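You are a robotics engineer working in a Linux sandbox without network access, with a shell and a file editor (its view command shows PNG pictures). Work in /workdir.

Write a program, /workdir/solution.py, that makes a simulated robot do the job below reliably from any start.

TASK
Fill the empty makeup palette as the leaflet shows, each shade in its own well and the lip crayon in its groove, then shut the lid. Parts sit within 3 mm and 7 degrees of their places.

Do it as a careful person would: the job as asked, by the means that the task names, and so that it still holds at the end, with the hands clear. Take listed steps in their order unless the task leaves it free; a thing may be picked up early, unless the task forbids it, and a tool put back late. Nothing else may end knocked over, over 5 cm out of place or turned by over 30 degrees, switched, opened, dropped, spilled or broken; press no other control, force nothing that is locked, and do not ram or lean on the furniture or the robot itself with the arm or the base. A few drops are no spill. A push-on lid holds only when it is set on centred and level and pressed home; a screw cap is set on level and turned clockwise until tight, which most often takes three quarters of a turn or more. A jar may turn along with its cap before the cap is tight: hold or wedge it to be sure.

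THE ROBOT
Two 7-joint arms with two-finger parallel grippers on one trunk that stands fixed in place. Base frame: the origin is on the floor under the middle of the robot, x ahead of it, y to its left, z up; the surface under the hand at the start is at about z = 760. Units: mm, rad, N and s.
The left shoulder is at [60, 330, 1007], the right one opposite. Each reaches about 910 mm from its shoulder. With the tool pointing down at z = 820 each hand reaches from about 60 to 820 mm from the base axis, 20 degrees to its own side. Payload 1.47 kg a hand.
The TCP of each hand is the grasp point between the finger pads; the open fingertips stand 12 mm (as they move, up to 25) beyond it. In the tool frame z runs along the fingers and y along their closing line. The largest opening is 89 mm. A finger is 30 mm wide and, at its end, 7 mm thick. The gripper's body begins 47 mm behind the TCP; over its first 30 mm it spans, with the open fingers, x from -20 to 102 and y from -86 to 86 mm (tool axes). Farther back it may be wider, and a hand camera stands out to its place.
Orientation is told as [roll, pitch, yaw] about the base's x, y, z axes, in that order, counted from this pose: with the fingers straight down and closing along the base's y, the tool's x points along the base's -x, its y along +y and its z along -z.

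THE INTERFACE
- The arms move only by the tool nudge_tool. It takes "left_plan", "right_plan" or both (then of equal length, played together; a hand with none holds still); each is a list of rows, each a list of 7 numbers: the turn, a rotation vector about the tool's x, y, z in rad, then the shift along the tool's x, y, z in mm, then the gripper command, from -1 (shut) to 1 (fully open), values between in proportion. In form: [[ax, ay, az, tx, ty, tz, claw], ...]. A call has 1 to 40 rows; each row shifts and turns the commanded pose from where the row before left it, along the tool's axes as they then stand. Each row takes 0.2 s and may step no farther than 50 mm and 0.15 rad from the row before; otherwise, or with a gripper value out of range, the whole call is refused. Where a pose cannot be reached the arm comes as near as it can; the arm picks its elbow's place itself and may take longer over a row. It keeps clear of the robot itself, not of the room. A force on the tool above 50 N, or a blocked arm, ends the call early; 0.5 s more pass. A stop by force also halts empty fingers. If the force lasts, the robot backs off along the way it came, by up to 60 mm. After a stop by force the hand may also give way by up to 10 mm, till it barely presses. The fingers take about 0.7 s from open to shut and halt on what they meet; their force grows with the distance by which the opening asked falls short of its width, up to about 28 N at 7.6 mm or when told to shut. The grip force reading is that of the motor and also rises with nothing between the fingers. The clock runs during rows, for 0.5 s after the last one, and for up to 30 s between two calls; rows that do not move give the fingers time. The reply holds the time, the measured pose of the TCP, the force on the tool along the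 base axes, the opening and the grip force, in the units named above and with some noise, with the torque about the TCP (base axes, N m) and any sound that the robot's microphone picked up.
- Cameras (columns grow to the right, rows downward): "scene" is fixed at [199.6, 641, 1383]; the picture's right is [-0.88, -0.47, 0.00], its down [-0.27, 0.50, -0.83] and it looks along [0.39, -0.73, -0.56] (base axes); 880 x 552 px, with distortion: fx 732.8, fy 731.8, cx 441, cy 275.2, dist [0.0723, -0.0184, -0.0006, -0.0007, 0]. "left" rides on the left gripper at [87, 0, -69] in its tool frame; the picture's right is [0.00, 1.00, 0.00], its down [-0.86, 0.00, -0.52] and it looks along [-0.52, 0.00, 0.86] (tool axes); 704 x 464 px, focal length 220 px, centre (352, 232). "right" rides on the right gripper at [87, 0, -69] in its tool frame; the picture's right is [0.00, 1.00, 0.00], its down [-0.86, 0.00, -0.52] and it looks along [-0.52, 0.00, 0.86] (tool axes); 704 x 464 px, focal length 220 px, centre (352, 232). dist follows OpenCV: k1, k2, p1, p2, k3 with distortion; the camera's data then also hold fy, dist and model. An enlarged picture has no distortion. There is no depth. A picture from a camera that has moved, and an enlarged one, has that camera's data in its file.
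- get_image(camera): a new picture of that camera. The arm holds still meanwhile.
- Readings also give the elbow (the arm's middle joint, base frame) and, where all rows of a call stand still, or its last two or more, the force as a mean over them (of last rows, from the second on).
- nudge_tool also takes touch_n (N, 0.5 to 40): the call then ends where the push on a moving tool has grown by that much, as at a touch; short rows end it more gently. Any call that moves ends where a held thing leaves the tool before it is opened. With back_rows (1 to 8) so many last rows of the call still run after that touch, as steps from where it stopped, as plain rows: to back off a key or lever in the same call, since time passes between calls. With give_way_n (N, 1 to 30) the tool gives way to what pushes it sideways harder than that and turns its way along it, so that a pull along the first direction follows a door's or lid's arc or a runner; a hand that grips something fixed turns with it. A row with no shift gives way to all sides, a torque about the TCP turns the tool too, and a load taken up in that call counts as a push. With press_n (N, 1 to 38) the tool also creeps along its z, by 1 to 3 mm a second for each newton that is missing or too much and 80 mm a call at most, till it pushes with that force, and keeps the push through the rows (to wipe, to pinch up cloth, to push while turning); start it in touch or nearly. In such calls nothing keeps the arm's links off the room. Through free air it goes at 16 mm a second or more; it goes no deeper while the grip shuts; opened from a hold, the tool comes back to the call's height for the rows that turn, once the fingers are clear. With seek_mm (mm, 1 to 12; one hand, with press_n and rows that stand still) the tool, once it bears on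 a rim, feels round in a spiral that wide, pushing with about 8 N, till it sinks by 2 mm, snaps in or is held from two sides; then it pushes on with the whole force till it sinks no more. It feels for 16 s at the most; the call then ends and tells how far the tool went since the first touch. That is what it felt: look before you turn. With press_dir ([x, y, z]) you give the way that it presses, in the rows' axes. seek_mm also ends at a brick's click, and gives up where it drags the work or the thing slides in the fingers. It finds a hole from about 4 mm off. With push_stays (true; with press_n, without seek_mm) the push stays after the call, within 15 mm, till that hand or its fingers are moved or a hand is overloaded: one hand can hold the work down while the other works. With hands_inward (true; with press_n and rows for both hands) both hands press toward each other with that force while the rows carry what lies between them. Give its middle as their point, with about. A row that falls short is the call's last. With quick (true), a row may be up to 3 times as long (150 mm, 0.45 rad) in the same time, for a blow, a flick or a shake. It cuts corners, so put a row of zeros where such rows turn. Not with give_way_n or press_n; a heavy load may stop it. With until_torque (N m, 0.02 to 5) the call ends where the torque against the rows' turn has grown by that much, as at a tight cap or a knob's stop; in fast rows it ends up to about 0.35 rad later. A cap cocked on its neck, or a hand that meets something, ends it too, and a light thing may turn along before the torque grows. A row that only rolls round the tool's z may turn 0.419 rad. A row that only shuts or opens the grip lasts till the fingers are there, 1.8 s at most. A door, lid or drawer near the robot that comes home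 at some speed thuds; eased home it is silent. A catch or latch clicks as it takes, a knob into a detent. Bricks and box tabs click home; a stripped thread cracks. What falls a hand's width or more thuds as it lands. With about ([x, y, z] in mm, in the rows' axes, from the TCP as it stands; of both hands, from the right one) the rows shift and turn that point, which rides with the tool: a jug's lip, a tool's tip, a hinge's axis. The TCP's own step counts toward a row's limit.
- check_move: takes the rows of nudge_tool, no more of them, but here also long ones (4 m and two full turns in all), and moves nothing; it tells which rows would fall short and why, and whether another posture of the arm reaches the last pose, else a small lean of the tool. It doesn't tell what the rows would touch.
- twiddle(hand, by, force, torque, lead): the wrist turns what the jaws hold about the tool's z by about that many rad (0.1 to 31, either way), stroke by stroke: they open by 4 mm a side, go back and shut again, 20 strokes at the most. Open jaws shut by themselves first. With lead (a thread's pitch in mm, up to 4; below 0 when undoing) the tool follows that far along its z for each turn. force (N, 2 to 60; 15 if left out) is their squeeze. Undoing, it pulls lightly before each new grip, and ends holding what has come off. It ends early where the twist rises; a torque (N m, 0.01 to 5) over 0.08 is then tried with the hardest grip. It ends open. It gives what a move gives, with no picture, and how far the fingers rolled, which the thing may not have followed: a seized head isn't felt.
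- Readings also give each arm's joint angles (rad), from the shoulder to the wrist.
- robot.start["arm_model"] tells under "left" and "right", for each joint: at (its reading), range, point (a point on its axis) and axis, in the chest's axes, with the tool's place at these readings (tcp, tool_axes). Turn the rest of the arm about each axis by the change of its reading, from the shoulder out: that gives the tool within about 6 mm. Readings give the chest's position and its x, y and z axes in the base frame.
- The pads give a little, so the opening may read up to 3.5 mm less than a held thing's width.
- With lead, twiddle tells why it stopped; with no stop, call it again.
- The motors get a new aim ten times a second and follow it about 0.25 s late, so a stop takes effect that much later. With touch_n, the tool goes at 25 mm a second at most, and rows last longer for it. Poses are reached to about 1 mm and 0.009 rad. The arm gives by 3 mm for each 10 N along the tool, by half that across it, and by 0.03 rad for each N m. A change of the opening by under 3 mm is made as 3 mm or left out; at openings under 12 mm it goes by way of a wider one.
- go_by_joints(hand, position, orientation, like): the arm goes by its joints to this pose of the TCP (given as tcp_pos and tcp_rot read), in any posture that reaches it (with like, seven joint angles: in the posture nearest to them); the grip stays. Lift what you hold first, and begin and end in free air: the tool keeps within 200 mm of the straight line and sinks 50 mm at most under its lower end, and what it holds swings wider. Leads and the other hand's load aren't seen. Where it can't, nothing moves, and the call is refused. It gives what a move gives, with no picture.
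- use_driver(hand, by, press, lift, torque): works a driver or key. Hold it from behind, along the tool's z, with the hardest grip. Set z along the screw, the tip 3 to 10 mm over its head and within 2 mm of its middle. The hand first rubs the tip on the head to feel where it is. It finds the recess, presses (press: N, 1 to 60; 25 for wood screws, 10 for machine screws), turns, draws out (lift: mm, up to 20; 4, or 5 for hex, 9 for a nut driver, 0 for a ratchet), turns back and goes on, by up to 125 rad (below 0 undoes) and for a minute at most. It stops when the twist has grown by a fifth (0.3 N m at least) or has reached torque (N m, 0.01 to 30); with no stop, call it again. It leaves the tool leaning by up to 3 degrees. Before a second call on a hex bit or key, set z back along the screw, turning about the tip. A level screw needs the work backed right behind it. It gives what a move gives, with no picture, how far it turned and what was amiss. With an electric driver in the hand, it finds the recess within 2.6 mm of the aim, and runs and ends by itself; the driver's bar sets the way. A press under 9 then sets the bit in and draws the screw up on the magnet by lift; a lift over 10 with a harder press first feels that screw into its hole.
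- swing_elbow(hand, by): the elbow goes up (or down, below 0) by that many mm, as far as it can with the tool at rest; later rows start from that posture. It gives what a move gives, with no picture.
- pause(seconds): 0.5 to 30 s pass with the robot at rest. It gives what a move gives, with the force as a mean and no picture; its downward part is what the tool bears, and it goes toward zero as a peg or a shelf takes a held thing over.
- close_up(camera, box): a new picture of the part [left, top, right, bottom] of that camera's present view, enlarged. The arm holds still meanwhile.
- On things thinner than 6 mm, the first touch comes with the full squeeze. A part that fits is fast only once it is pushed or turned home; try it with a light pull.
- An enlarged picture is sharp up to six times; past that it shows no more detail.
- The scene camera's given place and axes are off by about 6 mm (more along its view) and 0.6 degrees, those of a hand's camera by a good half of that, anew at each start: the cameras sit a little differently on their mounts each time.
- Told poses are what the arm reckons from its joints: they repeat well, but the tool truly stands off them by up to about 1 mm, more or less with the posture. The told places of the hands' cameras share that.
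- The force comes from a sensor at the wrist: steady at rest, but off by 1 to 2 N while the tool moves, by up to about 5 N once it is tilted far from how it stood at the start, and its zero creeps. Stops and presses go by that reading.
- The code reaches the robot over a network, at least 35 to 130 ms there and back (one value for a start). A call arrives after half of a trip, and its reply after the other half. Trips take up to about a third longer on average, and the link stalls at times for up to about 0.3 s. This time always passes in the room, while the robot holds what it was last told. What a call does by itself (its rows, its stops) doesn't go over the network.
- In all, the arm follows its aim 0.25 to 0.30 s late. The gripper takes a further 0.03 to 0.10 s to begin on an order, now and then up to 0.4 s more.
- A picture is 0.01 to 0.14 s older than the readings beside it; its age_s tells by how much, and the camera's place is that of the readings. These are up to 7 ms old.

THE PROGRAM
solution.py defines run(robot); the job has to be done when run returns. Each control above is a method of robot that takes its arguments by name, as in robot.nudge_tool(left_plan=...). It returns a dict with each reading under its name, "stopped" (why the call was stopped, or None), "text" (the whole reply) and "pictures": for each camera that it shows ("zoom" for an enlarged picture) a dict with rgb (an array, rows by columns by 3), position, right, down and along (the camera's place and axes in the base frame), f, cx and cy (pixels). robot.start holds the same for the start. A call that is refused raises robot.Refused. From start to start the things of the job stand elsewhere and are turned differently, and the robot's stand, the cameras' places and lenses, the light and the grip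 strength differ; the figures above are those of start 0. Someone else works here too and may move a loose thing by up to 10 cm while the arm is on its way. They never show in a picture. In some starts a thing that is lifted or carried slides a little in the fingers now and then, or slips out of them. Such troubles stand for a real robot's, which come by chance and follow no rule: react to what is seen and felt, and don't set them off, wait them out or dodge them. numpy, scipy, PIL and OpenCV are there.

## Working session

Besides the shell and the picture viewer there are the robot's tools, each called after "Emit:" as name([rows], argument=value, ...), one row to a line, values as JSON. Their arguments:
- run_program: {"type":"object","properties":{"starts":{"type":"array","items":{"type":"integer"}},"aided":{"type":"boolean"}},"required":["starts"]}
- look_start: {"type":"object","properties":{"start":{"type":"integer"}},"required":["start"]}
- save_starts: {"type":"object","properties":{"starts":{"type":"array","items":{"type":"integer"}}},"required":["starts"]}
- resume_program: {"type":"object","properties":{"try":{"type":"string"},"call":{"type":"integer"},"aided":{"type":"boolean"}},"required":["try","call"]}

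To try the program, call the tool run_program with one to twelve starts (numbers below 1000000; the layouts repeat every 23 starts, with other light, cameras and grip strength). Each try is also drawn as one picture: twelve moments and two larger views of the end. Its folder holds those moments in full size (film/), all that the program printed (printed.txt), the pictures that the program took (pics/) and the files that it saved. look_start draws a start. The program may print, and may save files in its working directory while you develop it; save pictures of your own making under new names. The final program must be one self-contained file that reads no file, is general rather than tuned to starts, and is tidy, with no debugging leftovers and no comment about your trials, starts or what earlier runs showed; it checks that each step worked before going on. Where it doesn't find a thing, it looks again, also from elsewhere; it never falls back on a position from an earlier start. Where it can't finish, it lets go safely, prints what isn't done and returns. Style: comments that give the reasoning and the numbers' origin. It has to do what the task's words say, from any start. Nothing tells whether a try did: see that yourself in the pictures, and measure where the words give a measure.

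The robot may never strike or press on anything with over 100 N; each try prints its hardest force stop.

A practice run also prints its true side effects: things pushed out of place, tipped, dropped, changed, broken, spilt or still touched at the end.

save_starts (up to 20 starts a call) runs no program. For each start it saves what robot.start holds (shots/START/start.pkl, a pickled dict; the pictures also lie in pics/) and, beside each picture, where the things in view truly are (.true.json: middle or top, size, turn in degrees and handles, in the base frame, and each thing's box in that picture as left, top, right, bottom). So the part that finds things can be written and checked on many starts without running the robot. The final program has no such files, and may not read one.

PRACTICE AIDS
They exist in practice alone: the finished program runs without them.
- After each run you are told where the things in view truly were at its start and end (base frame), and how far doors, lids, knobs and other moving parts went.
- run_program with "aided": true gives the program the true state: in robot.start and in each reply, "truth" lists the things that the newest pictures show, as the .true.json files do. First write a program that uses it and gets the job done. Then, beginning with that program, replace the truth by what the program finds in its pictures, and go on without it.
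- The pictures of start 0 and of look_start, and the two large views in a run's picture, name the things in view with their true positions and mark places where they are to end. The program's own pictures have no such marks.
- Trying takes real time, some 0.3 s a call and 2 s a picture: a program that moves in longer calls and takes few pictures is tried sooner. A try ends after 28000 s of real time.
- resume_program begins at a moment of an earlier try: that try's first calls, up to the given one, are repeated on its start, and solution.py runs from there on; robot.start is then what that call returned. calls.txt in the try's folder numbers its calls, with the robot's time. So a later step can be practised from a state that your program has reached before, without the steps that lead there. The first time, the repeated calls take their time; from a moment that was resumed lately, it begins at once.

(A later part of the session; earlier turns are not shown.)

```bash
cd /workdir && cat src/g_scene.py
```

```text
# ---------------------------------------------------------------------------------------------
# What is known of the table, and getting to know it
# ---------------------------------------------------------------------------------------------

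HIGH = 965.0            # from here the fingertips pass 20 mm over the upright lid's tab
SAME_SHADE = 0.4        # a pan and its drawing differ by less
NEAR_ITS_PLACE = (8, 8, 0.7, 0.004, 0.004, 0.05)    # the palette slides easily, but stays level


class Scene:
    def __init__(self, robot):
        self.robot = robot
        self.arms = {hand: Arm(robot, hand) for hand in SIDE}
        self.case = self.leaflet = None
        self.lid = LID_OPEN
        self.shades = None      # the shade that belongs in each well
        self.loose = []         # the parts that lie about or are held
        self.seated = {}        # the part in each filled well

    def deck(self, margin=0.0):
        return Solid(self.case, (-CASE_HALF[0], -CASE_HALF[1], BOARD - DECK), (*CASE_HALF, 0), margin)

    def on_deck(self, part):
        return self.deck().distances(part.pose[None, :3, 3] - 7 * EZ)[0] < 16 and part.pose[2, 3] > DECK - 3

    def lid_solids(self, angle, margin):
        pose = lid_pose(self.case, angle)
        return [Solid(pose, (-LID_LENGTH, -CASE_HALF[1], 0), (0, CASE_HALF[1], LID_THICKNESS), margin),
                Solid(pose, (-LID_LENGTH - TAB_LENGTH, -TAB_HALF, 0), (-LID_LENGTH, TAB_HALF, LID_THICKNESS), margin)]

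    def solids(self, without=(), margin=1.0, lid=None):
        """All that is in the way. The margins cover what isn't known of each thing and of the hand."""
        solids = [Solid(np.eye(4), (0, -900, TABLE - 50), (1200, 900, TABLE))]
        if self.case is not None:
            solids.append(self.deck(margin - 1))
            if "lid" not in without:
                solids += self.lid_solids(self.lid if lid is None else lid, margin + 3)
        if self.leaflet is not None:
            solids.append(Solid(self.leaflet, *LEAFLET_BOX, margin + 3))
        solids += [Solid.of_part(WELLS[well][0], seat_of(self.case, well), margin) for well in self.seated]
        return solids + [Solid.of_part(part.kind, part.pose, margin) for part in self.loose if part not in without]

    def follow(self, arm, goal):
        """Go to a stance by a clear way."""
        points = hand_points(arm.opening)
        if arm.part is not None:
            points = np.vstack([hand_points(breadth(arm.part.kind)), apply(arm.held, part_points(arm.part.kind))])
        route = find_route(arm.hand, arm.aim, goal, points, self.solids(without=[arm.part], margin=4))
        if route is None:
            raise Trouble(f"there is no clear way for the {arm.hand} hand")
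        arm.travel(route, 45 if arm.part is None else 30)

    def park(self, arm):
        """Put a hand high and out at its own side."""
        place = np.array([400, 440 * SIDE[arm.hand], 1020.0])
        if np.linalg.norm(arm.aim[:3] - place) > 10:
            middle = middle_yaw(arm.hand, place)
            self.follow(arm, np.r_[place, middle + np.clip(arm.aim[3] - middle, -2.6, 2.6), 0, 0])

    def go(self, arm, pose):
        """Go to a pose by a clear way, with the other hand out of it."""
        for other in self.arms.values():
            # Only near its shoulder can an arm bring a wound-up elbow back on top.
            if other is not arm or (arm.splay > 1.3 and arm.part is None):
                self.park(other)
        self.follow(arm, stance_of(arm.hand, pose))

    def overlook(self, point, zoom, offset=(20, 0), z=HIGH, yaw=0.0, pitch=0.0, hands=tuple(SIDE)):
        """A picture of a point from about `offset` beside it. The camera rides 87 mm behind the tool."""
        options = []
        for hand, back, turned, lean in itertools.product(hands, (-50, 0, 50, 100), (0, 0.3, 0.6, 0.9), (0, 0.2, 0.4)):
            place = np.array([point[0] + offset[0] - back, point[1] + offset[1], z])
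            sideways = np.cross(unit((place - SHOULDER[hand]) * (1, 1, 0)), EZ)
            axes = turn(lean * sideways) @ turn((yaw + turned) * SIDE[hand] * EZ) @ turn(pitch * EY) @ DOWN
            stance = stance_of(hand, frame(place, axes))
            # The hand stays with its camera toward the robot, so that it needn't spin between pictures.
            spin = abs(stance[3] - (yaw + turned) * SIDE[hand]) > 1
            awkward = abs(back) / 40 + turned + 4 * lean + crossing(hand, place) / 100 + 10 * spin
            cost = strain(hand, stance)[0] + awkward
            options.append((cost, hand, stance))
        for cost, hand, stance in sorted(options, key=lambda option: option[0]):
            arm = self.arms[hand]
            if np.isfinite(cost) and room_round(stance, hand_points(arm.opening), self.solids())[0] >= AMPLE:
                self.go(arm, poses_of(stance)[0])
                return arm.look(point, zoom)
        raise Trouble("there is no place to look from")

    def find_case(self):
        """Find the palette anywhere on the table."""
        def views():
            if self.case is None:
                yield from (arm.first_view for arm in self.arms.values())
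            else:
                yield self.overlook(self.case[:3, 3], 1.5, offset=(-20, 0), z=1000)
            for x, y in ((620, 0), (680, -120), (680, 120), (520, -120), (520, 120)):
                yield self.overlook((x, y, DECK), 1.3, offset=(-60, 0), z=1000)

        # A palette that is nearly full looks much the same from both sides, but it won't have turned far.
        angles = np.radians(np.arange(0, 360, 4))
        if self.seated:
            angles = yaw_of(self.case) + np.radians(np.arange(-60, 61, 4))
        for view in views():
            rough = search_case(view, self.seated, angles)
            pose = fit_case(view, rough, self.seated, (20, 20, 5, 0.01, 0.01, 0.3))
            if pose is not None:
                self.case = level(*pose[:2, 3], DECK, yaw_of(pose))
                return
        raise Trouble("the palette isn't in sight")

    def track_case(self, view, filled, hiding=()):
        """The palette's pose as this close picture shows it, or None."""
        above = [part for part in self.loose if part.pose[2, 3] > DECK + 4]
        hiding = [*hiding, *(Solid.of_part(part.kind, part.pose, 1.0) for part in above)]
        pose = fit_case(view, self.case, filled, NEAR_ITS_PLACE, (8, 5, 3, 2, 1.2, 1.0), hiding)
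        if pose is None:
            say("   no case")
            return None
        say("   case", *diff(self.case, pose))
        self.case = level(*pose[:2, 3], DECK, yaw_of(pose))
        return level(*pose[:3, 3], yaw_of(pose))

    def find_lid(self):
        """Measure how far the lid stands open. From a little to one side its frame isn't seen edge-on."""
        for offset in ((-20, -90), (-20, 90), (-90, -30), (50, 30)):
            angle = lid_angle(self.overlook(apply(self.case, (80, 0, 70)), 1.5, offset, z=1030), self.case)
            if angle is not None:
                self.lid = angle
                return
        raise Trouble("the lid isn't seen to stand open")

    def calibrate_cameras(self):
        """Look at the palette from three places with each hand, one of them with the hand turned."""
        sightings = {hand: [] for hand in SIDE}
        for hand, side in SIDE.items():
            for offset, z, yaw in (((-20, 130), 1000, 0), ((-20, -30), 1000, 0), ((0, 10), HIGH, 1.5),
                                   ((-40, 60), HIGH, 0.8), ((20, 60), HIGH, 1.2)):
                if len(sightings[hand]) < 3:
                    view = self.overlook(self.case[:3, 3], 2.0, (offset[0], offset[1] * side), z, yaw, hands=[hand])
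                    rough = search_case(view, (), yaw_of(self.case) + np.radians((-3, 0, 3)))
                    pose = fit_case(view, rough, (), (20, 20, 10, 0.03, 0.03, 0.1))
                    if pose is not None:
                        sightings[hand].append((view.told, inverse(view.pose) @ pose))
            if len(sightings[hand]) < 3:
                raise Trouble("the palette isn't where it was")
        case, mounts, worst = calibrate(sightings, self.case)
        say("  calibrated", worst)
        if worst > 3:   # twice what the arms' own error explains
            raise Trouble("the palette moved between the pictures")
        self.case = case
        for hand, mount in mounts.items():
            self.arms[hand].mount = mount

    def read_leaflet(self):
        """Read the leaflet behind the palette. From high up the lid's glass doesn't mirror the table."""
        behind = self.case[:3, 3] + (170, 0, 70)
        best = None
        for hand, offset, z in (("right", (-190, -20), 1040), ("right", (-150, -70), 1060), ("left", (-190, 10), 1040),
                                ("right", (-230, -120), 1000), ("left", (-150, 90), 1080)):
            place = search_drawing(self.overlook(behind, 1.8, offset, z, pitch=-0.35, hands=[hand]), self.case)
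            reading = read_drawing(self.arms[hand].look(place, 5), place)
            say("  leaflet", reading and reading[0], reading and reading[1][:3, 3] - self.case[:3, 3])
            best = max(filter(None, (best, reading)), key=lambda found: found[0], default=None)
            if best and best[0] > 0.88:     # with less, the lid's frame covers one edge of the drawing
                break
        if best is None:
            raise Trouble("the leaflet can't be read")
        _, self.leaflet, colours = best
        self.shades = [shade(colour) for colour in colours] + [np.zeros(2)]

    def match(self, parts, wells):
        """Share parts out among wells, all at once. Gives {well: (part, how far off its shade is)}."""
        costs = np.array([[np.square(part.shade - self.shades[well]).sum() * (0.25 if part.burnt else 1)
                           + 100 * (part.kind != WELLS[well][0]) for well in wells] for part in parts])
        pairs = zip(*linear_sum_assignment(costs.reshape(len(parts), len(wells))))
        return {wells[j]: (parts[i], np.sqrt(costs[i, j])) for i, j in pairs if costs[i, j] < 100}

    def empty_wells(self):
        return [well for well in range(len(WELLS)) if well not in self.seated]

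    def allotted(self):
        """The loose part that belongs in each empty well."""
        return {well: part for well, (part, _) in self.match(self.loose, self.empty_wells()).items()}

    def wanting(self):
        """The empty wells for which no part of the right shade is known."""
        matched = self.match(self.loose, self.empty_wells())
        return [well for well in self.empty_wells() if well not in matched or matched[well][1] > SAME_SHADE]

    def note(self, found):
        """Add a sighting to what is known."""
        if any(np.linalg.norm(found.pose[:3, 3] - seat_of(self.case, well)[:3, 3]) < 8 for well in self.seated):
            return
        if not TABLE + 2 < found.pose[2, 3] < DECK + 30 or found.tumbled:
            return
        for part in self.loose:
            if part.kind == found.kind and (gap(part.pose, found.pose) < 14 or part.kind == "crayon"):
                return part.absorb(found)
        self.loose.append(found)

    def look_at(self, part):
        """Look at a part from above. Gives whether it still lies about there."""
        for offset in ((20, 0), (-30, 40), (70, -40)):
            view = self.overlook(part.pose[:3, 3], 3.3, offset)
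            seen = fit_part(view, part.kind, part.pose, hiding=[self.deck()])
            if seen is not None and seen.may_be(part):
                part.absorb(seen)
                return True
        return False

    def search_tumbled(self, well, patches):
        """Look for a pan that shows no silver line, among the (view, plain patch) of its shade that no part explains."""
        kind = WELLS[well][0]
        known = [*self.loose, *self.seated.values()]
        likely = []
        for view, (place, _, colour) in patches:
            part = Part(kind, frame(place), colour, 0)
            explained = any(gap(part.pose, other.pose) < 20 and part.may_be(other) for other in known)
            if not explained and (part.burnt or np.linalg.norm(part.shade - self.shades[well]) < SAME_SHADE):
                part.quality, part.pose = fit_tumbled([view], kind, place, colour)
                if part.quality > SILHOUETTE_SEEN:
                    likely.append(part)
        likely.sort(key=lambda part: -part.quality)
        say("  likely", well, [(part.pose[:3, 3].round().tolist(), round(float(part.quality), 2)) for part in likely])
        for part in likely[:12]:
            if all(np.linalg.norm((part.pose - other.pose)[:3, 3]) > 11 for other in known):
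                place = part.pose[:3, 3]
                views = [self.overlook(place, 3.3, offset) for offset in ((-70, 0), (60, 130), (60, -130))]
                score, pose = fit_tumbled(views, kind, place, part.colours[0])
                say("  tumbled", score, pose[:3, 3], np.degrees(tilt_of(pose)))
                if score > SILHOUETTE_SEEN and all(np.linalg.norm((pose - o.pose)[:3, 3]) > 11 for o in known):
                    # As no line shows, the upper face is taken for the bottom. That is checked once it is turned.
                    part.pose = pose if pose[2, 2] < 0 else pose @ frame(axes=turn(np.pi * EX))
                    self.loose.append(part)
                    return

    def scan(self, near=None):
        """Look for loose parts patch by patch; with `near`, nearest first and no longer than needed.

        A pan's silver line shows from about 3 pixels a mm on, which makes a patch 110 by 170 mm.
        Each round covers more ground, from other places.
        """
        rounds = (((-168, -56, 56), (-252, -84, 84, 252), (20, 0)),
                  ((-220, -110, 0, 110), (-336, -168, 0, 168, 336), (-30, 40)),
                  ((-168, -56, 56, 168), (-420, -252, -84, 84, 252, 420), (70, -40)))
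        for xs, ys, offset in rounds:
            middles = [self.case[:2, 3] + (x, y) for i, y in enumerate(ys) for x in xs[::(-1) ** i]]
            if near is not None:
                middles.sort(key=lambda middle: np.linalg.norm((middle - near[:2]) / (110, 170)))
            seen = []
            for middle in middles:
                view = self.overlook((*middle, BOARD + 10), 3.3, offset)
                patches = plain_patches(view, middle, (66, 95))
                seen += [(view, patch) for patch in patches]
                found = search_pans(view, patches)
                if CRAYON_WELL in self.wanting():
                    rough = rough_crayon(view, middle, (66, 95))
                    if rough is not None:
                        found.append(best_seen([fit_crayon(self.overlook(rough[:3, 3], 3.3, offset), rough)]))
                for part in filter(None, found):
                    self.note(part)
                if near is not None and not self.wanting():
                    return
            say("  round done", {w: round(float(o), 2) for w, (_, o) in sorted(self.match(self.loose, self.empty_wells()).items())}, len(self.loose))
            for well in self.wanting():
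                if near is not None and well != CRAYON_WELL:
                    self.search_tumbled(well, seen)
            if not self.wanting():
                return
            near = self.case[:3, 3] if near is None else near
```

```bash
cd /workdir && cat src/h_job.py; cat src/z_dev.py x_drop.py
```

```text
# ---------------------------------------------------------------------------------------------
# The job
# ---------------------------------------------------------------------------------------------

IN_FINGERS = (1.0, 10, 5, 0.3, 0.02, 0.02)      # a held part can only slide and turn between the pads
IN_WELL = (3, 3, 0.5, 0.005, 0.005, 0.1)        # a seated one is level
NO_LID = -1.5   # fingers this far below a shut lid's top are halfway to the parts under it
EASY = 6.0      # a move that costs more is compared with going by way of a spot on the board


def sits(kind, seat, pose):
    """Whether both ends of a part lie where they do on its well's floor. On the rim it is 6 mm higher."""
    ends = np.outer((-1, 1), EY) * HALF[kind][1] + LINE_Z * EZ
    return np.linalg.norm(apply(pose, ends) - apply(seat, ends), axis=1).max() < 2.4


class Job(Scene):
    def __init__(self, robot):
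        super().__init__(robot)
        self.upset = False      # whether the last step went wrong
        self.handled = None     # the part that the last step was about
        self.why = None         # what last went wrong

    def miss(self, part, near):
        """Forget where a part was, and search for it."""
        self.loose.remove(part)
        self.scan(near[:3, 3])

    def take(self, part, move):
        """Pick a part up. Gives False if it lies otherwise than planned for, and must be planned for anew."""
        arm, kind = self.arms[move.hand], part.kind
        self.handled, part.pose = part, move.source
        arm.opening = move.opening
        lookout = above_take(holding(kind, move.source, move.grip))
        self.go(arm, lookout)
        view = arm.look(part.pose[:3, 3], 1.8 if kind == "crayon" else 3.5)
        seen = fit_part(view, kind, part.pose, hiding=[self.deck(), *arm.fingers()])
        if seen is not None and seen.may_be(part):
            part.absorb(seen)
            # Depth is the least sure. What lies neither in a well nor on top of something can't be above the board.
            sight, excess = part.pose[:3, 3] - view.eye, part.pose[2, 3] - BOARD - HALF[kind][2]
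            if 0 < excess < 7 and not self.on_deck(part):
                part.pose = shifted(part.pose, -excess * sight / sight[2])
        elif self.look_at(part):    # the lid may hide it from the hand that is about to take it
            say("  hidden")
            self.go(arm, lookout)
        else:
            say("  not there")
            self.miss(part, part.pose)
            return False
        say("  take", move.hand, part.pose[:3, 3], "change", *diff(move.source, part.pose), seen and seen.quality)
        return np.linalg.norm((part.pose - move.source)[:3, 3]) < 8 and self.pick_up(part, move)

    def pick_up(self, part, move):
        """Come down from just above a part, grip it and lift it. Gives False if there is no room for that."""
        arm, kind = self.arms[move.hand], part.kind
        tool = holding(kind, part.pose, move.grip)
        hover = above_take(tool)
        solids = self.solids(without=[part], margin=0.3)
        if np.isinf(approach_cost(arm.hand, tool, hover, arm.opening, solids)):
            return False
        arm.creep(shifted(tool, 0.35 * (hover - tool)[:3, 3]), 10)
        arm.creep(tool, 3, touch_n=5)
        if arm.pose[2, 3] - tool[2, 3] > 3:
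            raise Trouble("the fingers met something on the way down")
        arm.open_to(0)
        if not arm.grips(kind):
            say("  width", arm.width)
            arm.open_to(move.opening)
            raise Trouble("the grip missed")
        arm.part, arm.held, arm.taken_at = part, inverse(tool) @ part.pose, arm.pose
        # It is lifted straight up where there is room, so that it falls back onto its place if it slips.
        overhead = shifted(tool, TAKE_HOVER * EZ)
        if np.isfinite(approach_cost(arm.hand, tool, overhead, breadth(kind), solids)):
            hover = overhead
        if arm.creep(hover, 12):
            raise Trouble("the part slipped out")
        return True

    def measure_over_well(self, arm, well):
        """Measure the held part and the palette in one picture. Gives the palette's pose as the arm sees it."""
        kind, pose = arm.part.kind, arm.pose @ arm.held
        view = arm.look((pose[:3, 3] + seat_of(self.case, well)[:3, 3]) / 2, 1.9 if kind == "crayon" else 2.4)
        # Next to the pads its outline may lie in deep shade or in glare; then the rest has to do.
        seen = fit_part(view, kind, pose, IN_FINGERS) or fit_part(view, kind, pose, IN_FINGERS, arm.fingers())
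        if seen is None:
            raise Trouble("the part doesn't show in the fingers")
        say("  held", *diff(pose, seen.pose), seen.quality)
        arm.part.absorb(seen)
        arm.held = inverse(arm.pose) @ seen.pose
        if self.allotted().get(well) is not arm.part:
            raise Trouble("seen close up, the pan is of another shade")
        case = self.track_case(view, self.seated, arm.fingers())
        if case is None:
            raise Trouble("the palette isn't where it was")
        return case

    @staticmethod
    def sink(arm, seated, lowest):
        """Lower the tool toward the pose at which its part is seated, as far as `lowest`. Gives whether it went in."""
        # Each halt on the way down tells more about how far the arm stays behind its aim.
        for height, step in ((10, 8), (5, 3), (1.5, 2)):
            if arm.creep(shifted(seated, (WELL_DEPTH + height) * EZ), step):
                raise Trouble("the part slipped out")
        arm.creep(lowest, 1.2, touch_n=3)
        say("   in", (arm.pose - seated)[:3, 3], "drop", (lowest - seated)[2, 3])
        # The play is hardly more than the arm's own error, so a part often lands on the rim, where the tool
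        # reads 4 to 5 mm high. Stirred there, it sinks till it is on the floor or the fingertips are on the deck.
        below = seated[2, 3] + 2
        for radius in (1.2, 2.2):
            if arm.pose[2, 3] > below and arm.grips(arm.part.kind):
                arm.press(3, stir=radius)
                say("   stir", (arm.pose - seated)[:3, 3], arm.reading("force"))
                below = max(below, lowest[2, 3] + 0.3)
        return arm.pose[2, 3] <= below or not arm.grips(arm.part.kind)

    def insert(self, arm, well, place):
        """Lower the held part into its well; `place` is its pose there in the palette's frame."""
        kind = arm.part.kind
        for _ in range(3):
            hover = above_set(self.case @ place @ inverse(arm.held))
            if kind == "crayon":    # it would hide its groove from the camera, so it waits a little beside it
                hover = min((shifted(hover, aside * self.case[:3, 0]) for aside in (-16, 16)),
                            key=lambda pose: strain(arm.hand, stance_of(arm.hand, pose))[0])
            self.go(arm, hover)
            arm.rest()
            seat = self.measure_over_well(arm, well) @ place
            tool = seat @ inverse(arm.held)
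            lowest = lifted_clear(tool, kind, seat[2, 3] + WELL_DEPTH - HALF[kind][2])
            width = breadth(kind) + RELEASE_OPENING
            solids = self.solids(without=[arm.part], margin=0.3)
            if (lowest[2, 3] - tool[2, 3] > WELL_DEPTH - 0.5
                    or np.isinf(approach_cost(arm.hand, shifted(lowest, EZ), above_set(lowest), width, solids))):
                raise Trouble("the part has slid too far in the fingers")
            if self.sink(arm, tool, lowest):
                return
            arm.creep(shifted(arm.pose, 12 * EZ), 6)
        raise Trouble("the part doesn't go into its well")

    @staticmethod
    def let_go(arm):
        part = arm.part
        part.pose = arm.pose @ arm.held
        arm.open_to(breadth(part.kind) + RELEASE_OPENING)
        arm.part = None
        arm.creep(shifted(arm.pose, SET_HOVER * EZ), 10)

    def check_seat(self, part, well):
        """Count a part as seated or as loose. Seen aslant, one that stands too high shows out of place."""
        self.handled, seen = part, None
        place = seat_of(self.case, well)[:3, 3]
        inward = 1 if place[1] < 0 else -1
        for x, y in ((-90, 0), (-70, 70)) if part.kind == "crayon" else ((20, 160), (-70, -90)):
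            view = self.overlook(place, 3.6, (x, y * inward))
            case = self.track_case(view, {*self.seated, well})
            if case is None:
                continue
            seat = min(twins(part.kind, seat_of(case, well)), key=lambda twin: np.abs(twin - part.pose).sum())
            # Height and tilt are less surely seen than whether the whole outline fits at the floor's height.
            for spread, least in ((IN_WELL, 2.55), (ANYHOW, WELL_SEEN)):
                seen = fit_part(view, part.kind, seat, spread, [self.deck()])
                say("  seat", well, *((*diff(seat, seen.pose), seen.quality) if seen else ()))
                if seen is not None and seen.quality > least and sits(part.kind, seat, seen.pose):
                    part.absorb(seen)
                    if well not in self.seated:
                        self.loose.remove(part)
                        self.seated[well] = part
                    return
        if case is None:
            raise Trouble("the palette isn't where it was")
        if self.seated.pop(well, None):
            self.loose.append(part)
        if seen is None:
            raise Trouble("the part doesn't show in its well")
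        part.absorb(seen)

    def set_down(self, arm, tool):
        """Lower the held part by touch, and let it go."""
        self.go(arm, above_set(tool))
        for force in (4, 7):    # the force reading may jump as the arm sets off
            if arm.grips(arm.part.kind) and arm.pose[2, 3] - tool[2, 3] > 3:
                arm.creep(shifted(tool, -EZ), 2.5, touch_n=force)
        say("  down", (arm.pose - tool)[:3, 3], arm.reading("force"))
        self.let_go(arm)

    def free_spots(self, part, bound_for):
        """Up to 40 different poses on bare board for a part. Roomy ones near its way and the robot come first."""
        view = self.overlook(self.case[:3, 3] - (80, 0, 14), 1.15, offset=(-20, 0), z=1000)
        points, room = bare_board(view, self.case)
        spots = []
        for row, column in np.argwhere(room[::5, ::5] > (13 if part.kind == "crayon" else 24)) * 5:
            for yaw in (0, np.pi / 4, np.pi / 2, -np.pi / 4) if part.kind == "crayon" else (0,):
                pose = level(*points[row, column, :2], BOARD + 7, yaw)
                line = apply(pose, np.outer(np.linspace(-1, 1, 7) * (HALF[part.kind][1] - HALF[part.kind][0]), EY))
                cells = np.clip(((line - points[0, 0])[:, :2] / 2).round().astype(int), 0, np.subtract(room.shape, 1))
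                if room[tuple(cells.T)].min() > 13:
                    way = gap(pose, part.pose) + gap(pose, bound_for)
                    spots.append((way / 100 + (pose[0, 3] - self.case[0, 3] + abs(pose[1, 3]) / 2) / 50
                                  - min(room[row, column], 35) / 5, pose))
        chosen = []
        for _, pose in sorted(spots, key=lambda spot: spot[0]):
            if len(chosen) < 40 and all(gap(pose, c) > 25 or abs(yaw_of(pose) - yaw_of(c)) > 0.1 for c in chosen):
                chosen.append(pose)
        return chosen

    def by_way_of_a_spot(self, part, well):
        """(whole cost, first move) of setting a part on the board, from where a hand can bring it to its well."""
        seat = seat_of(self.case, well)
        now = self.solids(without=[part])
        then = self.solids(without=[part, *filter(self.on_deck, self.loose)], lid=LID_OPEN)
        best = (np.inf, NO_MOVE)
        for tried, pose in enumerate(self.free_spots(part, seat)):
            if best[0] < 3 or (tried >= 10 and np.isfinite(best[0])):
                break
            second = best_move(part.kind, pose, seat, then)
            if second.cost < best[0]:
                first = best_move(part.kind, part.pose, pose, now)
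                if first.cost + second.cost < best[0]:
                    best = (first.cost + second.cost, first)
        return best

    def set_aside(self, part, well, below=np.inf):
        """Move a part to a better spot on the board, if that can be done for less than a cost."""
        if part.tumbled:
            self.turn_over(part)
            return True
        cost, move = self.by_way_of_a_spot(part, well)
        say("  by spot", cost, move.hand, None if move.target is None else move.target[:3, 3])
        if cost < below and self.take(part, move):
            self.set_down(self.arms[move.hand], move.target @ move.grip)
            if not self.look_at(part):
                raise Trouble("the part doesn't show where it was set down")
        return cost < below

    def place_to_roll(self, part, solids):
        """A pan's poses face up, on edge and face down on a spot where a hand can lean to both sides."""
        best = (np.inf, None)
        for tried, spot in enumerate(self.free_spots(part, part.pose)):
            if tried >= 6 and np.isfinite(best[0]):
                break
            for yaw in np.arange(8) * np.pi / 4:
                stages = [rolled(part.kind, spot @ level(0, 0, 0, yaw), quarters) for quarters in range(3)]
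                cost = tried / 2
                for lower, higher in zip(stages, stages[1:]):
                    if cost < best[0]:
                        cost += best_move(part.kind, higher, lower, solids, turning_grips).cost
                if cost < best[0]:
                    best = (cost, stages)
        if best[1] is None:
            raise Trouble("there is no room to turn a pan over")
        return best[1]

    def turn_over(self, part):
        """Turn a tumbled pan face up, a quarter turn at a time."""
        self.handled = part
        solids = self.solids(without=[part])
        stages = self.place_to_roll(part, solids)
        while stages:
            moves = [best_move(part.kind, part.pose, stage, solids, turning_grips) for stage in stages]
            left = np.argmin([move.cost + 25 * quarters for quarters, move in enumerate(moves)])
            move, stages = moves[left], stages[:left]
            if move is NO_MOVE:
                raise Trouble("a tumbled pan can't be reached")
            arm, part.pose = self.arms[move.hand], move.source
            say("  roll", left, move.cost, move.hand, stance_of(move.hand, move.source @ move.grip), stance_of(move.hand, move.target @ move.grip))
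            arm.opening = move.opening
            self.go(arm, above_take(holding(part.kind, part.pose, move.grip)))
            if not self.pick_up(part, move):
                raise Trouble("there is no room to take a tumbled pan")
            self.set_down(arm, move.target @ move.grip)
        if not self.look_at(part):
            raise Trouble("the pan doesn't show face up")

    def fill(self, well):
        """One step toward filling a well: bring its part there, or clear the way for that."""
        allotted = self.allotted()
        if well not in allotted:
            self.scan(near=self.case[:3, 3])
            if well not in self.allotted():
                raise Missing("its part isn't found")
            return
        part, seat = allotted[well], seat_of(self.case, well)
        say("well", well, part.pose[:3, 3], part.shade - self.shades[well], part.burnt, self.arms["left"].reply["time"], self.arms["right"].reply["time"])
        for w, other in allotted.items():
            if np.linalg.norm((other.pose - seat_of(self.case, w))[:3, 3]) < 4 and not other.tumbled:
                self.check_seat(other, w)
                if w in self.seated:
                    return
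        self.handled = part
        others = {w: other for w, other in allotted.items() if w != well}
        for w, other in others.items():
            if self.on_deck(other) and self.set_aside(other, w):
                return
        if not can_take(part, self.solids(without=[part], lid=LID_OPEN)):
            if can_take(part, self.solids(without=[part], lid=LID_UPRIGHT)):
                self.swing_lid(LID_UPRIGHT)     # it lies under the open lid
                blocker = well
            else:
                blocker = min(others, key=lambda w: gap(others[w].pose, part.pose), default=well)
            if gap(allotted[blocker].pose, part.pose) > 90 or not self.set_aside(allotted[blocker], blocker):
                raise Trouble("its part can't be reached")
            return
        self.swing_lid(LID_OPEN)
        move = best_move(part.kind, part.pose, seat, self.solids(without=[part]))
        say("  direct", move.cost, move.hand, move.opening)
        if move.cost > EASY and self.set_aside(part, well, below=move.cost - 2):
            return
        if move is NO_MOVE:
            raise Trouble("its part can't be brought to its well")
        arm, place = self.arms[move.hand], inverse(self.case) @ move.target
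        if self.take(part, move):
            self.insert(arm, well, place)
            self.let_go(arm)
            self.check_seat(part, well)

    def inspect(self):
        """Look at every filled well once more: a later part or a slip may have upset it."""
        parts = dict(self.seated)
        for well, part in parts.items():
            self.check_seat(part, well)
        for well, (part, _) in self.match(list(parts.values()), list(parts)).items():
            if part is not parts[well] and well in self.seated:
                say("  wrong shade in", well)
                self.loose.append(self.seated.pop(well))

    def push_lid(self, to):
        """Push the lid with shut fingers along its arc, as far toward this angle as it gives way."""
        _, hand, stances = lid_path(self.case, self.lid, to, self.solids(without=["lid"]))
        if hand is None:
            raise Trouble("the lid can't be reached")
        say("lid", hand, stances[0], stances[-1])
        arm = self.arms[hand]
        arm.open_to(0)
        self.go(arm, poses_of(stances[0])[0])
        arm.play(stances[1:], touch_n=6)    # the lid takes about 2 N
        reached = np.linalg.norm((stances - arm.aim)[:, :3], axis=1).argmin()
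        say("  swung", reached, len(stances), arm.reading("force"))
        arm.move(stances[max(reached - 3, 0)], 10)
        self.lid += (to - self.lid) * reached / (len(stances) - 1)

    def swing_lid(self, to):
        if abs(to - self.lid) > 0.1:
            self.push_lid(to)
            self.find_lid()
            if abs(to - self.lid) > 0.1:
                raise Trouble("the lid didn't follow the fingers")

    @staticmethod
    def press_lid(arm, shut, force):
        """Come down on the lid till it clicks or bears this force. `shut` is the stance on a shut lid.

        Gives the height over that: about 1 mm if the lid is shut, 6 on the catch, below 0 with no lid there.
        """
        arm.clicked, unloaded = False, np.array(arm.reading("force"))
        arm.move(shut, 2, touch_n=2.5)
        # Each 2 mm adds 3.5 N through the arm's give. A press by force would strike the lid as the catch
        # gives way; this one eases off.
        for _ in range(25):
            height = arm.pose[2, 3] - shut[2]
            say("  press", height, arm.reading("force"), arm.clicked)
            if arm.clicked or np.linalg.norm(arm.reading("force") - unloaded) > force or height < NO_LID:
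                break
            arm.move(arm.aim - np.r_[2 * EZ, 0, 0, 0], 3)
        arm.move(shut + np.r_[16 * EZ, 0, 0, 0], 6)
        return height

    def shut_lid(self):
        """Ease the lid over, press on its front edge until the catch takes, and feel whether it stays down."""
        if self.lid > LID_FALLS:
            self.push_lid(0.3)      # any farther, and the fingers would reach down to the parts
        if self.lid > LID_FALLS:
            raise Trouble("the lid doesn't give way")
        self.lid = 0.0
        spot = apply(self.case, (-CASE_HALF[0] + 8, 0, LID_THICKNESS))
        _, hand, stances = easiest_path(
            self.case, lambda axes: [frame(spot + z * EZ - tips_of(axes, 0.5).mean(0), axes) for z in (50, 0)],
            self.solids(without=["lid"]))
        if hand is None:
            raise Trouble("the lid can't be reached")
        say("lid press", hand, stances[1])
        arm = self.arms[hand]
        arm.open_to(0)
        self.go(arm, poses_of(stances[0])[0])
        self.press_lid(arm, stances[1], 43)     # a catch takes up to 35 N at the tab, which has more leverage
        height = self.press_lid(arm, stances[1], 3)
        arm.move(stances[0], 15)
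        if height < NO_LID:
            self.lid = LID_OPEN
            raise Trouble("the lid hasn't come down")
        if height > 4.2:
            raise Trouble("the catch hasn't taken")

    def empty_hands(self):
        """Put back what a hand still holds, and bring the hands up."""
        for arm in self.arms.values():
            if arm.part is not None and arm.grips(arm.part.kind):
                self.set_down(arm, arm.taken_at)
            elif arm.part is not None:
                arm.part.pose, arm.part = arm.pose @ arm.held, None
            if arm.pose[2, 3] < DECK + 30:
                arm.creep(shifted(arm.pose, SET_HOVER * EZ), 10)

    def recover(self):
        """After a step went wrong, look again at all that it may have changed."""
        self.empty_hands()
        if self.case is not None:
            self.find_case()
        if self.shades is not None and self.lid > LID_FALLS:
            self.find_lid()
        part = self.handled
        if part in self.loose:
            part.pose = level(*part.pose[:2, 3], min(part.pose[2, 3], DECK + 7), yaw_of(part.pose))
            if not self.look_at(part):
                self.miss(part, part.pose)
        self.upset = False

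    def persist(self, step, done=lambda: True, tries=4):
        """Repeat a step until it is done. Gives whether it is."""
        for _ in range(tries):
            try:
                if self.upset:
                    self.recover()
                step()
                if done():
                    return True
            except (Trouble, self.robot.Refused) as trouble:
                say("TROUBLE", trouble)
                self.upset, self.why = True, trouble
                if isinstance(trouble, Missing):
                    break
        return False

    def run(self):
        """Do the job. Gives what is left undone, or None."""
        for step in (self.find_case, self.calibrate_cameras, self.read_leaflet, self.find_lid, self.scan):
            if not self.persist(step):
                return "the palette isn't filled and its lid isn't shut"
        say("case", self.case[:3, 3], np.degrees(yaw_of(self.case)), [a.mount[:3, 3] for a in self.arms.values()])
        for _ in range(2):
            for well in self.empty_wells():
                self.persist(lambda: well in self.seated or self.fill(well), lambda: well in self.seated, tries=8)
            if self.persist(self.inspect) and not self.empty_wells():
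                return None if self.persist(self.shut_lid, tries=6) else "the lid isn't shut"
        return f"wells {self.empty_wells()} aren't filled, and the lid is left open"

    def withdraw(self):
        self.empty_hands()
        for arm in self.arms.values():
            self.park(arm)


def run(robot):
    job = Job(robot)
    undone = job.run()
    if undone:
        print(f"Not done: {undone} (the last trouble: {job.why}).")
    job.upset = False
    if not job.persist(job.withdraw):
        print("Not done: the hands aren't withdrawn.")


# ---- development only ----
LOG = []
_look, _fit_part, _fit_case, _search_pans, _run, _lid_angle = Arm.look, fit_part, fit_case, search_pans, run, lid_angle
_count = [0]


def diff(a, b):
    e = inverse(a) @ b
    return e[:3, 3], np.degrees(turn_vector(e[:3, :3]))


def news(reply, options):
    items = ["    stop: " + reply["stopped"][:110]] if reply["stopped"] and "touch_n" not in options else []
    return items + [f"    {line} {reply['time']}" for line in reply["text"].splitlines() if "heard" in line]


def say(*items):
    if not items:
        return
    with open("say.txt", "a") as file:
        print(*(np.round(item, 2) if isinstance(item, (float, np.ndarray, np.floating)) else item for item in items), file=file)


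def _dev_look(self, point, zoom):
    close_up, got = self.robot.close_up, {}

    class Spy:
        def close_up(_, **k):
            got.update(close_up(**k))
            return got
    robot, self.robot = self.robot, Spy()
    try:
        view = _look(self, point, zoom)
    finally:
        self.robot = robot
    view.info = dict(index=_count[0], hand=self.hand, mount=self.mount, tcp=self.pose, width=self.width, truth=got.get("truth"), time=self.reply["time"])
    _count[0] += 1
    return view


def _plain(solids):
    return [(s.pose, s.half, s.margin, s.cylinder) for s in solids]


def _caller():
    import sys
    return sys._getframe(2).f_code.co_name + "/" + sys._getframe(3).f_code.co_name


def fit_part(view, kind, rough, spread=ANYHOW, hiding=()):
    r = _fit_part(view, kind, rough, spread, hiding)
    LOG.append(dict(what="part", by=_caller(), view=getattr(view, "info", None), kind=kind, rough=rough, spread=spread, hiding=_plain(hiding),
                    result=r and (r.pose, r.quality, r.colours[0])))
    return r


def fit_case(view, rough, filled=(), spread=LYING, reaches=(10, 7, 4, 2, 1.2), hiding=()):
    r = _fit_case(view, rough, filled, spread, reaches, hiding)
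    LOG.append(dict(what="case", by=_caller(), view=getattr(view, "info", None), rough=rough, filled=list(filled), spread=spread, reaches=reaches,
                    hiding=_plain(hiding), result=r))
    return r


def search_pans(view, patches):
    r = _search_pans(view, patches)
    LOG.append(dict(what="search", by=_caller(), view=view.info, patches=patches, result=[(p.kind, p.pose, p.quality, p.colours[0]) for p in r]))
    return r


def lid_angle(view, case):
    r = _lid_angle(view, case)
    LOG.append(dict(what="lid", by=_caller(), view=view.info, case=case, result=r))
    return r


def run(robot):
    import pickle
    np.set_printoptions(suppress=True, precision=2, linewidth=200)
    Arm.look = _dev_look
    try:
        _run(robot)
    finally:
        pickle.dump(LOG, open("dump.pkl", "wb"))


# ---- experiment: drop parts on the way ----
_travel, _rng, _dropped = Arm.travel, None, {}
P_DROP, P_TUMBLE, MOST = 0.45, 0.5, 5


def _dropping(self, route, step):
    global _rng
    if _rng is None:
        _rng = np.random.default_rng(int(abs(self.first_view.rgb.sum())) + SALT)
    if self.part is None or sum(_dropped.values()) >= MOST or _rng.random() > (0.8 if self.part.kind == "crayon" and not _dropped.get("crayon") else P_DROP):
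        return _travel(self, route, step)
    legs = [between(a, b, step, 0.12)[1:] for a, b in zip([self.aim, *route], route)]
    leg = _rng.choice(len(legs), p=np.array([len(x) for x in legs]) / sum(len(x) for x in legs))
    _travel(self, route[:leg], step)
    stances, k = legs[leg], _rng.integers(len(legs[leg]))
    spin = self.part.kind != "crayon" and _rng.random() < P_TUMBLE
    _dropped[self.part.kind] = _dropped.get(self.part.kind, 0) + (self.part.kind != "crayon" or 0.01)
    if spin:    # let it go at a steep lean, so that it tumbles
        self.play(list(stances[:k + 1]) + [stances[k]] * 2)
        pose = self.pose
        goal = stance_of(self.hand, shifted(pose @ frame(axes=turn(-_rng.uniform(0.6, 0.95) * EY)), 12 * EZ), self.reading("joint angles")[6])
        if np.isfinite(strain(self.hand, goal)[0]) and room_round(between(self.aim, goal, 5, 0.05), hand_points(45), JOB[0].solids(without=[self.part], margin=4)).min() > 3:
            self.move(goal, 30, rest=2)
        self.open_to(60)
    else:
        poses = poses_of([self.aim, *stances[:k + 3]][:41])
        steps = [inverse(a) @ b for a, b in zip(poses, poses[1:])]
        rows = [np.r_[turn_vector(s[:3, :3]), s[:3, 3], -1 if i < k else 2 * (breadth(self.part.kind) + 10) / WIDEST - 1].tolist() for i, s in enumerate(steps)]
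        self.reply = self.robot.nudge_tool(**{self.hand + "_plan": rows})
        self.aim, self.opening = self.stance, 50
    self.open_to(0)
    say("DROP", self.part.kind, spin, self.pose[:3, 3], self.width, self.reply["time"])
    raise Trouble("dropped on purpose")


JOB, SALT = [], 0
_init = Job.__init__
Job.__init__ = lambda self, robot: (JOB.append(self), _init(self, robot))[1]
Arm.travel = _dropping
```

```bash
cd /workdir && grep -n "DROP\|TROUBLE\|tumbled\|likely\|^well\|^lid\|swung\|round done" runs/054_start73/say.txt | cut -c1-230 | head -150
```

```text
4:  round done {0: 0.11, 1: 0.01, 2: 0.1, 3: 0.09, 4: 0.09, 5: 0.07, 6: 0.2, 7: 0.08, 8: 0.21, 9: 0.02, 10: 0.0} 11
6:well 0 [ 534.77 -305.14  773.6 ] [ 0.22 -0.03] True 73.0 62.6
14:well 1 [544.02 154.62 773.02] [0.02 0.02] True 75.9 105.0
17:DROP square True [671.3  15.6 880.2] 0.0 122.0
18:TROUBLE dropped on purpose
20:  round done {2: 0.1, 3: 0.09, 4: 0.09, 5: 0.07, 6: 0.2, 7: 0.08, 8: 0.21, 9: 0.01, 10: 0.0} 9
21:  likely 1 [([643.0, 19.0, 758.0], 0.87), ([641.0, 17.0, 763.0], 0.86), ([641.0, 21.0, 764.0], 0.86), ([722.0, -40.0, 793.0], 0.86), ([648.0, -176.0, 751.0], 0.82), ([719.0, -39.0, 787.0], 0.81), ([719.0, -39.0, 787.0], 0.8), (
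22:  tumbled 0.44 [640.9   -5.6  754.56] 97.24
23:  tumbled 0.44 [642.4   -4.93 748.45] 98.53
24:  tumbled 0.4 [640.34  -3.23 760.77] 97.89
25:  tumbled 0.63 [721.23 -39.83 792.37] 85.89
26:well 1 [721.23 -39.83 792.37] [ 0.15 -0.12] False 278.4 281.6
29:DROP square False [717.4  29.  880.2] 0.0 304.1
30:TROUBLE dropped on purpose
32:  round done {2: 0.1, 3: 0.09, 4: 0.09, 5: 0.07, 6: 0.2, 7: 0.08, 8: 0.21, 9: 0.01, 10: 0.0} 9
33:  likely 1 [([644.0, 23.0, 753.0], 0.88), ([642.0, 18.0, 760.0], 0.87), ([642.0, 18.0, 760.0], 0.87), ([642.0, 20.0, 762.0], 0.86), ([647.0, -178.0, 759.0], 0.81), ([640.0, 18.0, 769.0], 0.8), ([716.0, -24.0, 785.0], 0.78), ([6
34:  tumbled 0.45 [642.31  -5.82 747.88] 98.02
35:  tumbled 0.44 [640.68  -4.98 758.49] 98.38
36:  tumbled 0.45 [641.76  -3.74 749.02] 97.37
37:  tumbled 0.43 [641.02  -5.19 755.88] 97.55
38:  tumbled 0.43 [ 642.79 -166.8   783.21] 93.77
39:  tumbled 0.44 [642.17  -4.33 750.48] 80.77
40:  tumbled 0.46 [711.   -22.66 788.31] 0.19
41:  tumbled 0.46 [641.74 -56.26 755.34] 95.57
42:  tumbled 0.42 [ 645.77 -152.55  745.85] 96.42
43:  tumbled 0.49 [642.63  -9.86 739.73] 96.85
44:  tumbled 0.45 [ 643.61 -104.48  747.61] 95.44
45:  tumbled 0.5 [642.67 -23.55 743.32] 97.44
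46:  round done {2: 0.1, 3: 0.09, 4: 0.09, 5: 0.07, 6: 0.19, 7: 0.08, 8: 0.21, 9: 0.02, 10: 0.0} 9
47:  likely 1 [([723.0, -22.0, 773.0], 0.76), ([682.0, -80.0, 774.0], 0.74), ([678.0, -38.0, 781.0], 0.73), ([781.0, -455.0, 781.0], 0.72), ([727.0, -79.0, 774.0], 0.7), ([436.0, 268.0, 791.0], 0.67), ([808.0, 211.0, 790.0], 0.67)
48:  tumbled 0.32 [725.08 -22.77 773.31] 70.01
49:  tumbled 0.44 [682.86 -79.67 774.37] 43.65
50:  tumbled 0.43 [682.22 -37.31 780.96] 153.79
51:  tumbled 0.25 [ 786.78 -470.83  773.08] 82.94
52:  tumbled 0.37 [724.19 -79.44 779.52] 142.57
53:  tumbled 0.28 [451.76 262.06 806.91] 79.88
54:  tumbled 0.4 [820.37 203.01 774.62] 102.01
55:  tumbled 0.27 [454.55 253.31 791.07] 100.16
56:  tumbled 0.43 [ 683.73 -121.31  771.04] 35.83
57:TROUBLE there is no place to look from
59:  round done {2: 0.1, 3: 0.09, 4: 0.09, 5: 0.07, 6: 0.2, 7: 0.08, 8: 0.21, 9: 0.01, 10: 0.0} 9
60:  likely 1 [([642.0, 22.0, 758.0], 0.87), ([642.0, 17.0, 760.0], 0.87), ([641.0, 20.0, 762.0], 0.86), ([710.0, -23.0, 796.0], 0.82), ([646.0, -177.0, 759.0], 0.81), ([646.0, -175.0, 758.0], 0.78), ([644.0, -23.0, 755.0], 0.78),
61:  tumbled 0.41 [640.7   -0.17 757.9 ] 97.32
62:  tumbled 0.43 [641.47  -4.53 755.73] 82.7
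63:  tumbled 0.45 [642.24  -8.81 749.73] 81.56
64:  tumbled 0.52 [711.32 -22.61 788.32] 0.38
65:  tumbled 0.43 [ 645.   -154.95  754.47] 83.36
66:  tumbled 0.38 [ 645.46 -156.21  751.99] 82.45
67:  tumbled 0.5 [643.14 -35.39 741.89] 97.29
68:  tumbled 0.41 [ 645.65 -152.91  748.9 ] 96.94
69:  tumbled 0.43 [681.95 -37.05 768.28] 128.79
70:  tumbled 0.47 [641.51 -42.42 751.63] 95.44
71:  tumbled 0.45 [641.49  -9.25 751.89] 82.39
72:  tumbled 0.48 [643.93 -97.87 745.22] 95.77
73:  round done {2: 0.1, 3: 0.09, 4: 0.09, 5: 0.07, 6: 0.2, 7: 0.08, 8: 0.21, 9: 0.01, 10: 0.0} 9
74:  likely 1 [([725.0, -22.0, 770.0], 0.76), ([683.0, -80.0, 773.0], 0.75), ([677.0, -38.0, 783.0], 0.73), ([727.0, -79.0, 775.0], 0.72), ([810.0, 209.0, 786.0], 0.68), ([831.0, -176.0, 800.0], 0.68), ([731.0, -125.0, 768.0], 0.6
75:  tumbled 0.33 [735.7  -22.44 758.01] 97.89
76:  tumbled 0.44 [682.46 -79.2  769.52] 50.78
77:  tumbled 0.44 [682.54 -37.44 770.43] 135.54
78:  tumbled 0.42 [724.99 -78.63 777.58] 143.01
79:  tumbled 0.41 [812.46 195.34 770.48] 111.72
80:  tumbled 0.61 [ 828.54 -171.27  804.45] 127.31
81:well 1 [ 828.54 -171.27  804.45] [ 0.03 -0.16] False 1531.1 1552.3
82:TROUBLE its part can't be reached
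84:  round done {2: 0.1, 3: 0.09, 4: 0.09, 5: 0.07, 6: 0.2, 7: 0.08, 8: 0.21, 9: 0.01, 10: 0.0} 9
85:  likely 1 [([642.0, 19.0, 758.0], 0.87), ([642.0, 17.0, 761.0], 0.87), ([641.0, 22.0, 765.0], 0.84), ([709.0, -23.0, 799.0], 0.84), ([647.0, -175.0, 759.0], 0.82), ([646.0, -176.0, 762.0], 0.8), ([647.0, -175.0, 757.0], 0.78),
86:  tumbled 0.43 [640.92  -4.47 759.47] 98.77
87:  tumbled 0.43 [641.4   -3.68 755.53] 98.45
88:  tumbled 0.42 [642.73  -4.83 749.4 ] 99.98
89:  tumbled 0.54 [711.29 -22.69 788.33] 1.93
90:  tumbled 0.43 [ 644.76 -156.6   757.79] 82.69
91:  tumbled 0.39 [ 645.93 -153.36  747.86] 83.07
92:  tumbled 0.38 [ 646.47 -152.67  744.09] 98.07
93:  tumbled 0.38 [ 646.4 -151.3  745. ] 83.07
94:  tumbled 0.41 [681.66 -36.99 769.12] 52.13
95:  tumbled 0.49 [642.85 -54.32 744.2 ] 95.65
96:  tumbled 0.49 [643.88 -99.99 744.81] 84.0
97:  tumbled 0.54 [642.17 -78.52 757.3 ] 95.58
98:  round done {2: 0.1, 3: 0.09, 4: 0.09, 5: 0.07, 6: 0.2, 7: 0.08, 8: 0.21, 9: 0.02, 10: 0.0} 9
99:  likely 1 [([728.0, -21.0, 766.0], 0.75), ([683.0, -80.0, 773.0], 0.74), ([679.0, -38.0, 780.0], 0.71), ([728.0, -79.0, 772.0], 0.71), ([807.0, 212.0, 795.0], 0.68), ([810.0, 136.0, 768.0], 0.67), ([438.0, 268.0, 780.0], 0.66)
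100:  tumbled 0.32 [734.16 -24.43 759.  ] 88.89
101:  tumbled 0.44 [683.1  -79.39 769.75] 51.54
102:  tumbled 0.44 [677.63 -37.34 780.68] 41.95
103:  tumbled 0.41 [722.52 -78.59 783.04] 36.98
104:  tumbled 0.38 [819.85 202.76 774.89] 98.95
105:  tumbled 0.46 [806.8  150.8  772.41] 116.91
106:  tumbled 0.24 [454.02 254.01 787.62] 84.97
107:  tumbled 0.42 [ 679.89 -122.2   776.84] 39.33
108:  tumbled 0.41 [817.65 334.64 771.17] 110.33
109:  tumbled 0.35 [ 728.85 -120.03  771.43] 34.7
110:TROUBLE there is no place to look from
112:  round done {2: 0.1, 3: 0.09, 4: 0.09, 5: 0.07, 6: 0.2, 7: 0.08, 8: 0.21, 9: 0.02, 10: 0.0} 9
113:  likely 1 [([643.0, 18.0, 754.0], 0.87), ([642.0, 19.0, 759.0], 0.87), ([642.0, 19.0, 761.0], 0.87), ([642.0, 20.0, 760.0], 0.87), ([648.0, -176.0, 753.0], 0.83), ([714.0, -23.0, 789.0], 0.8), ([646.0, -174.0, 760.0], 0.79), 
114:  tumbled 0.43 [640.7   -3.87 758.15] 97.65
115:  tumbled 0.44 [642.43  -2.43 752.5 ] 100.28
116:  tumbled 0.44 [641.57  -4.23 756.73] 98.94
117:  tumbled 0.43 [642.87  -4.93 748.32] 100.58
118:  tumbled 0.43 [ 645.23 -150.05  751.  ] 82.9
119:  tumbled 0.51 [711.26 -22.76 788.72] 178.33
120:  tumbled 0.4 [ 645.75 -151.08  749.67] 83.06
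121:  tumbled 0.55 [642.09 -24.98 749.17] 97.11
122:  tumbled 0.53 [642.71 -65.2  746.5 ] 95.74
123:  tumbled 0.5 [642.62 -26.81 747.74] 96.98
124:  tumbled 0.35 [ 643.6  -153.82  772.15] 82.31
125:  tumbled 0.39 [680.94 -35.16 772.55] 54.28
126:  round done {2: 0.1, 3: 0.09, 4: 0.09, 5: 0.07, 6: 0.2, 7: 0.08, 8: 0.21, 9: 0.01, 10: 0.0} 9
127:  likely 1 [([729.0, -21.0, 765.0], 0.75), ([683.0, -80.0, 773.0], 0.74), ([728.0, -79.0, 772.0], 0.71), ([679.0, -39.0, 778.0], 0.71), ([804.0, 213.0, 800.0], 0.69), ([435.0, 266.0, 791.0], 0.66), ([733.0, -126.0, 765.0], 0.6
128:  tumbled 0.33 [730.92 -22.8  764.5 ] 91.33
129:  tumbled 0.43 [683.11 -79.48 769.67] 52.0
130:  tumbled 0.39 [725.01 -78.65 777.08] 36.87
131:  tumbled 0.43 [682.27 -39.22 765.53] 130.96
132:  tumbled 0.33 [808.34 199.93 778.18] 103.15
133:  tumbled 0.26 [453.49 256.59 789.6 ] 82.99
134:  tumbled 0.32 [ 730.05 -120.23  771.11] 38.53
135:  tumbled 0.42 [ 679.55 -121.99  776.96] 142.8
136:TROUBLE there is no place to look from
138:  round done {2: 0.1, 3: 0.09, 4: 0.09, 5: 0.07, 6: 0.2, 7: 0.08, 8: 0.21, 9: 0.01, 10: 0.0} 9
139:  likely 1 [([643.0, 17.0, 756.0], 0.88), ([641.0, 17.0, 762.0], 0.85), ([641.0, 17.0, 766.0], 0.82), ([647.0, -174.0, 760.0], 0.82), ([647.0, -174.0, 760.0], 0.79), ([647.0, -176.0, 759.0], 0.78), ([647.0, -130.0, 752.0], 0.7
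140:  tumbled 0.43 [641.3   -5.11 757.34] 80.38
141:  tumbled 0.42 [642.16  -2.46 753.47] 99.73
142:  tumbled 0.41 [641.06  -4.84 760.17] 98.66
143:  tumbled 0.43 [ 647.26 -151.01  741.94] 79.42
144:  tumbled 0.42 [ 647.35 -151.49  741.48] 80.19
145:  tumbled 0.38 [ 645.63 -155.31  755.71] 98.6
146:  tumbled 0.39 [ 644.23 -125.04  755.6 ] 96.62
147:  tumbled 0.52 [643.48 -86.21 744.48] 84.31
148:  tumbled 0.45 [710.84 -22.46 788.36] 171.14
149:  tumbled 0.53 [642.69 -73.96 749.38] 84.05
150:  tumbled 0.51 [642.21 -40.02 744.9 ] 84.47
151:  tumbled 0.39 [ 646.67 -154.06  748.15] 80.19
152:  round done {2: 0.1, 3: 0.09, 4: 0.09, 5: 0.07, 6: 0.2, 7: 0.08, 8: 0.21, 9: 0.02, 10: 0.0} 9
153:  likely 1 [([726.0, -22.0, 769.0], 0.75), ([682.0, -80.0, 774.0], 0.74), ([726.0, -79.0, 775.0], 0.71), ([679.0, -39.0, 777.0], 0.71), ([834.0, -178.0, 797.0], 0.67), ([812.0, 209.0, 783.0], 0.67), ([434.0, 267.0, 793.0], 0.6
154:  tumbled 0.33 [731.64 -22.75 764.29] 95.44
155:  tumbled 0.45 [681.77 -79.38 775.76] 40.88
156:  tumbled 0.42 [724.53 -78.57 778.02] 143.95
157:  tumbled 0.43 [681.21 -37.91 774.69] 41.74
158:  tumbled 0.56 [ 828.45 -165.61  804.25] 126.78
159:well 2 [ 508.53 -247.72  770.36] [ 0.1 -0. ] False 4585.8 4613.9
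162:DROP square False [ 629.1 -277.4  864.9] 0.0 4634.5
163:TROUBLE dropped on purpose
165:well 2 [ 580.34 -265.49  772.62] [ 0.11 -0.05] False 4585.8 4654.3
174:well 3 [708.26 102.86 773.01] [0.07 0.06] False 4696.1 4691.8
188:well 4 [ 693.06 -280.07  773.5 ] [ 0.05 -0.08] False 4761.4 4691.8
196:well 5 [587.92  34.73 770.99] [ 0.05 -0.06] False 4769.4 4811.8
197:lid right [542.33 -80.11 911.23   0.03   0.    -0.  ] [631.73 -77.55 936.76   0.03   0.    -0.  ]
198:  swung 17 18 [-0.7, -0.9, -0.2]
202:DROP square True [559.4 131.3 826. ] 0.0 4858.7
203:TROUBLE dropped on purpose
205:well 5 [559.8  130.11 774.32] [ 0.05 -0.06] False 4893.2 4885.7
206:lid right [685.04 -76.62 925.71   0.03   0.05  -0.11] [601.99 -78.92 908.7    0.03   0.05  -0.11]
```

```bash
cd /workdir && ls runs/054_start73 | head; ls runs/054_start73/film | head -20; ls runs/054_start73/*.png
```

```text
calls.txt
dump.pkl
film
film.png
pics
printed.txt
say.txt
solution.py
00_0s.png
01_163s.png
02_712s.png
03_1362s.png
04_2595s.png
05_3540s.png
06_5350s.png
07_7285s.png
08_9426s.png
09_10998s.png
10_12833s.png
11_14806s.png
runs/054_start73/film.png
```

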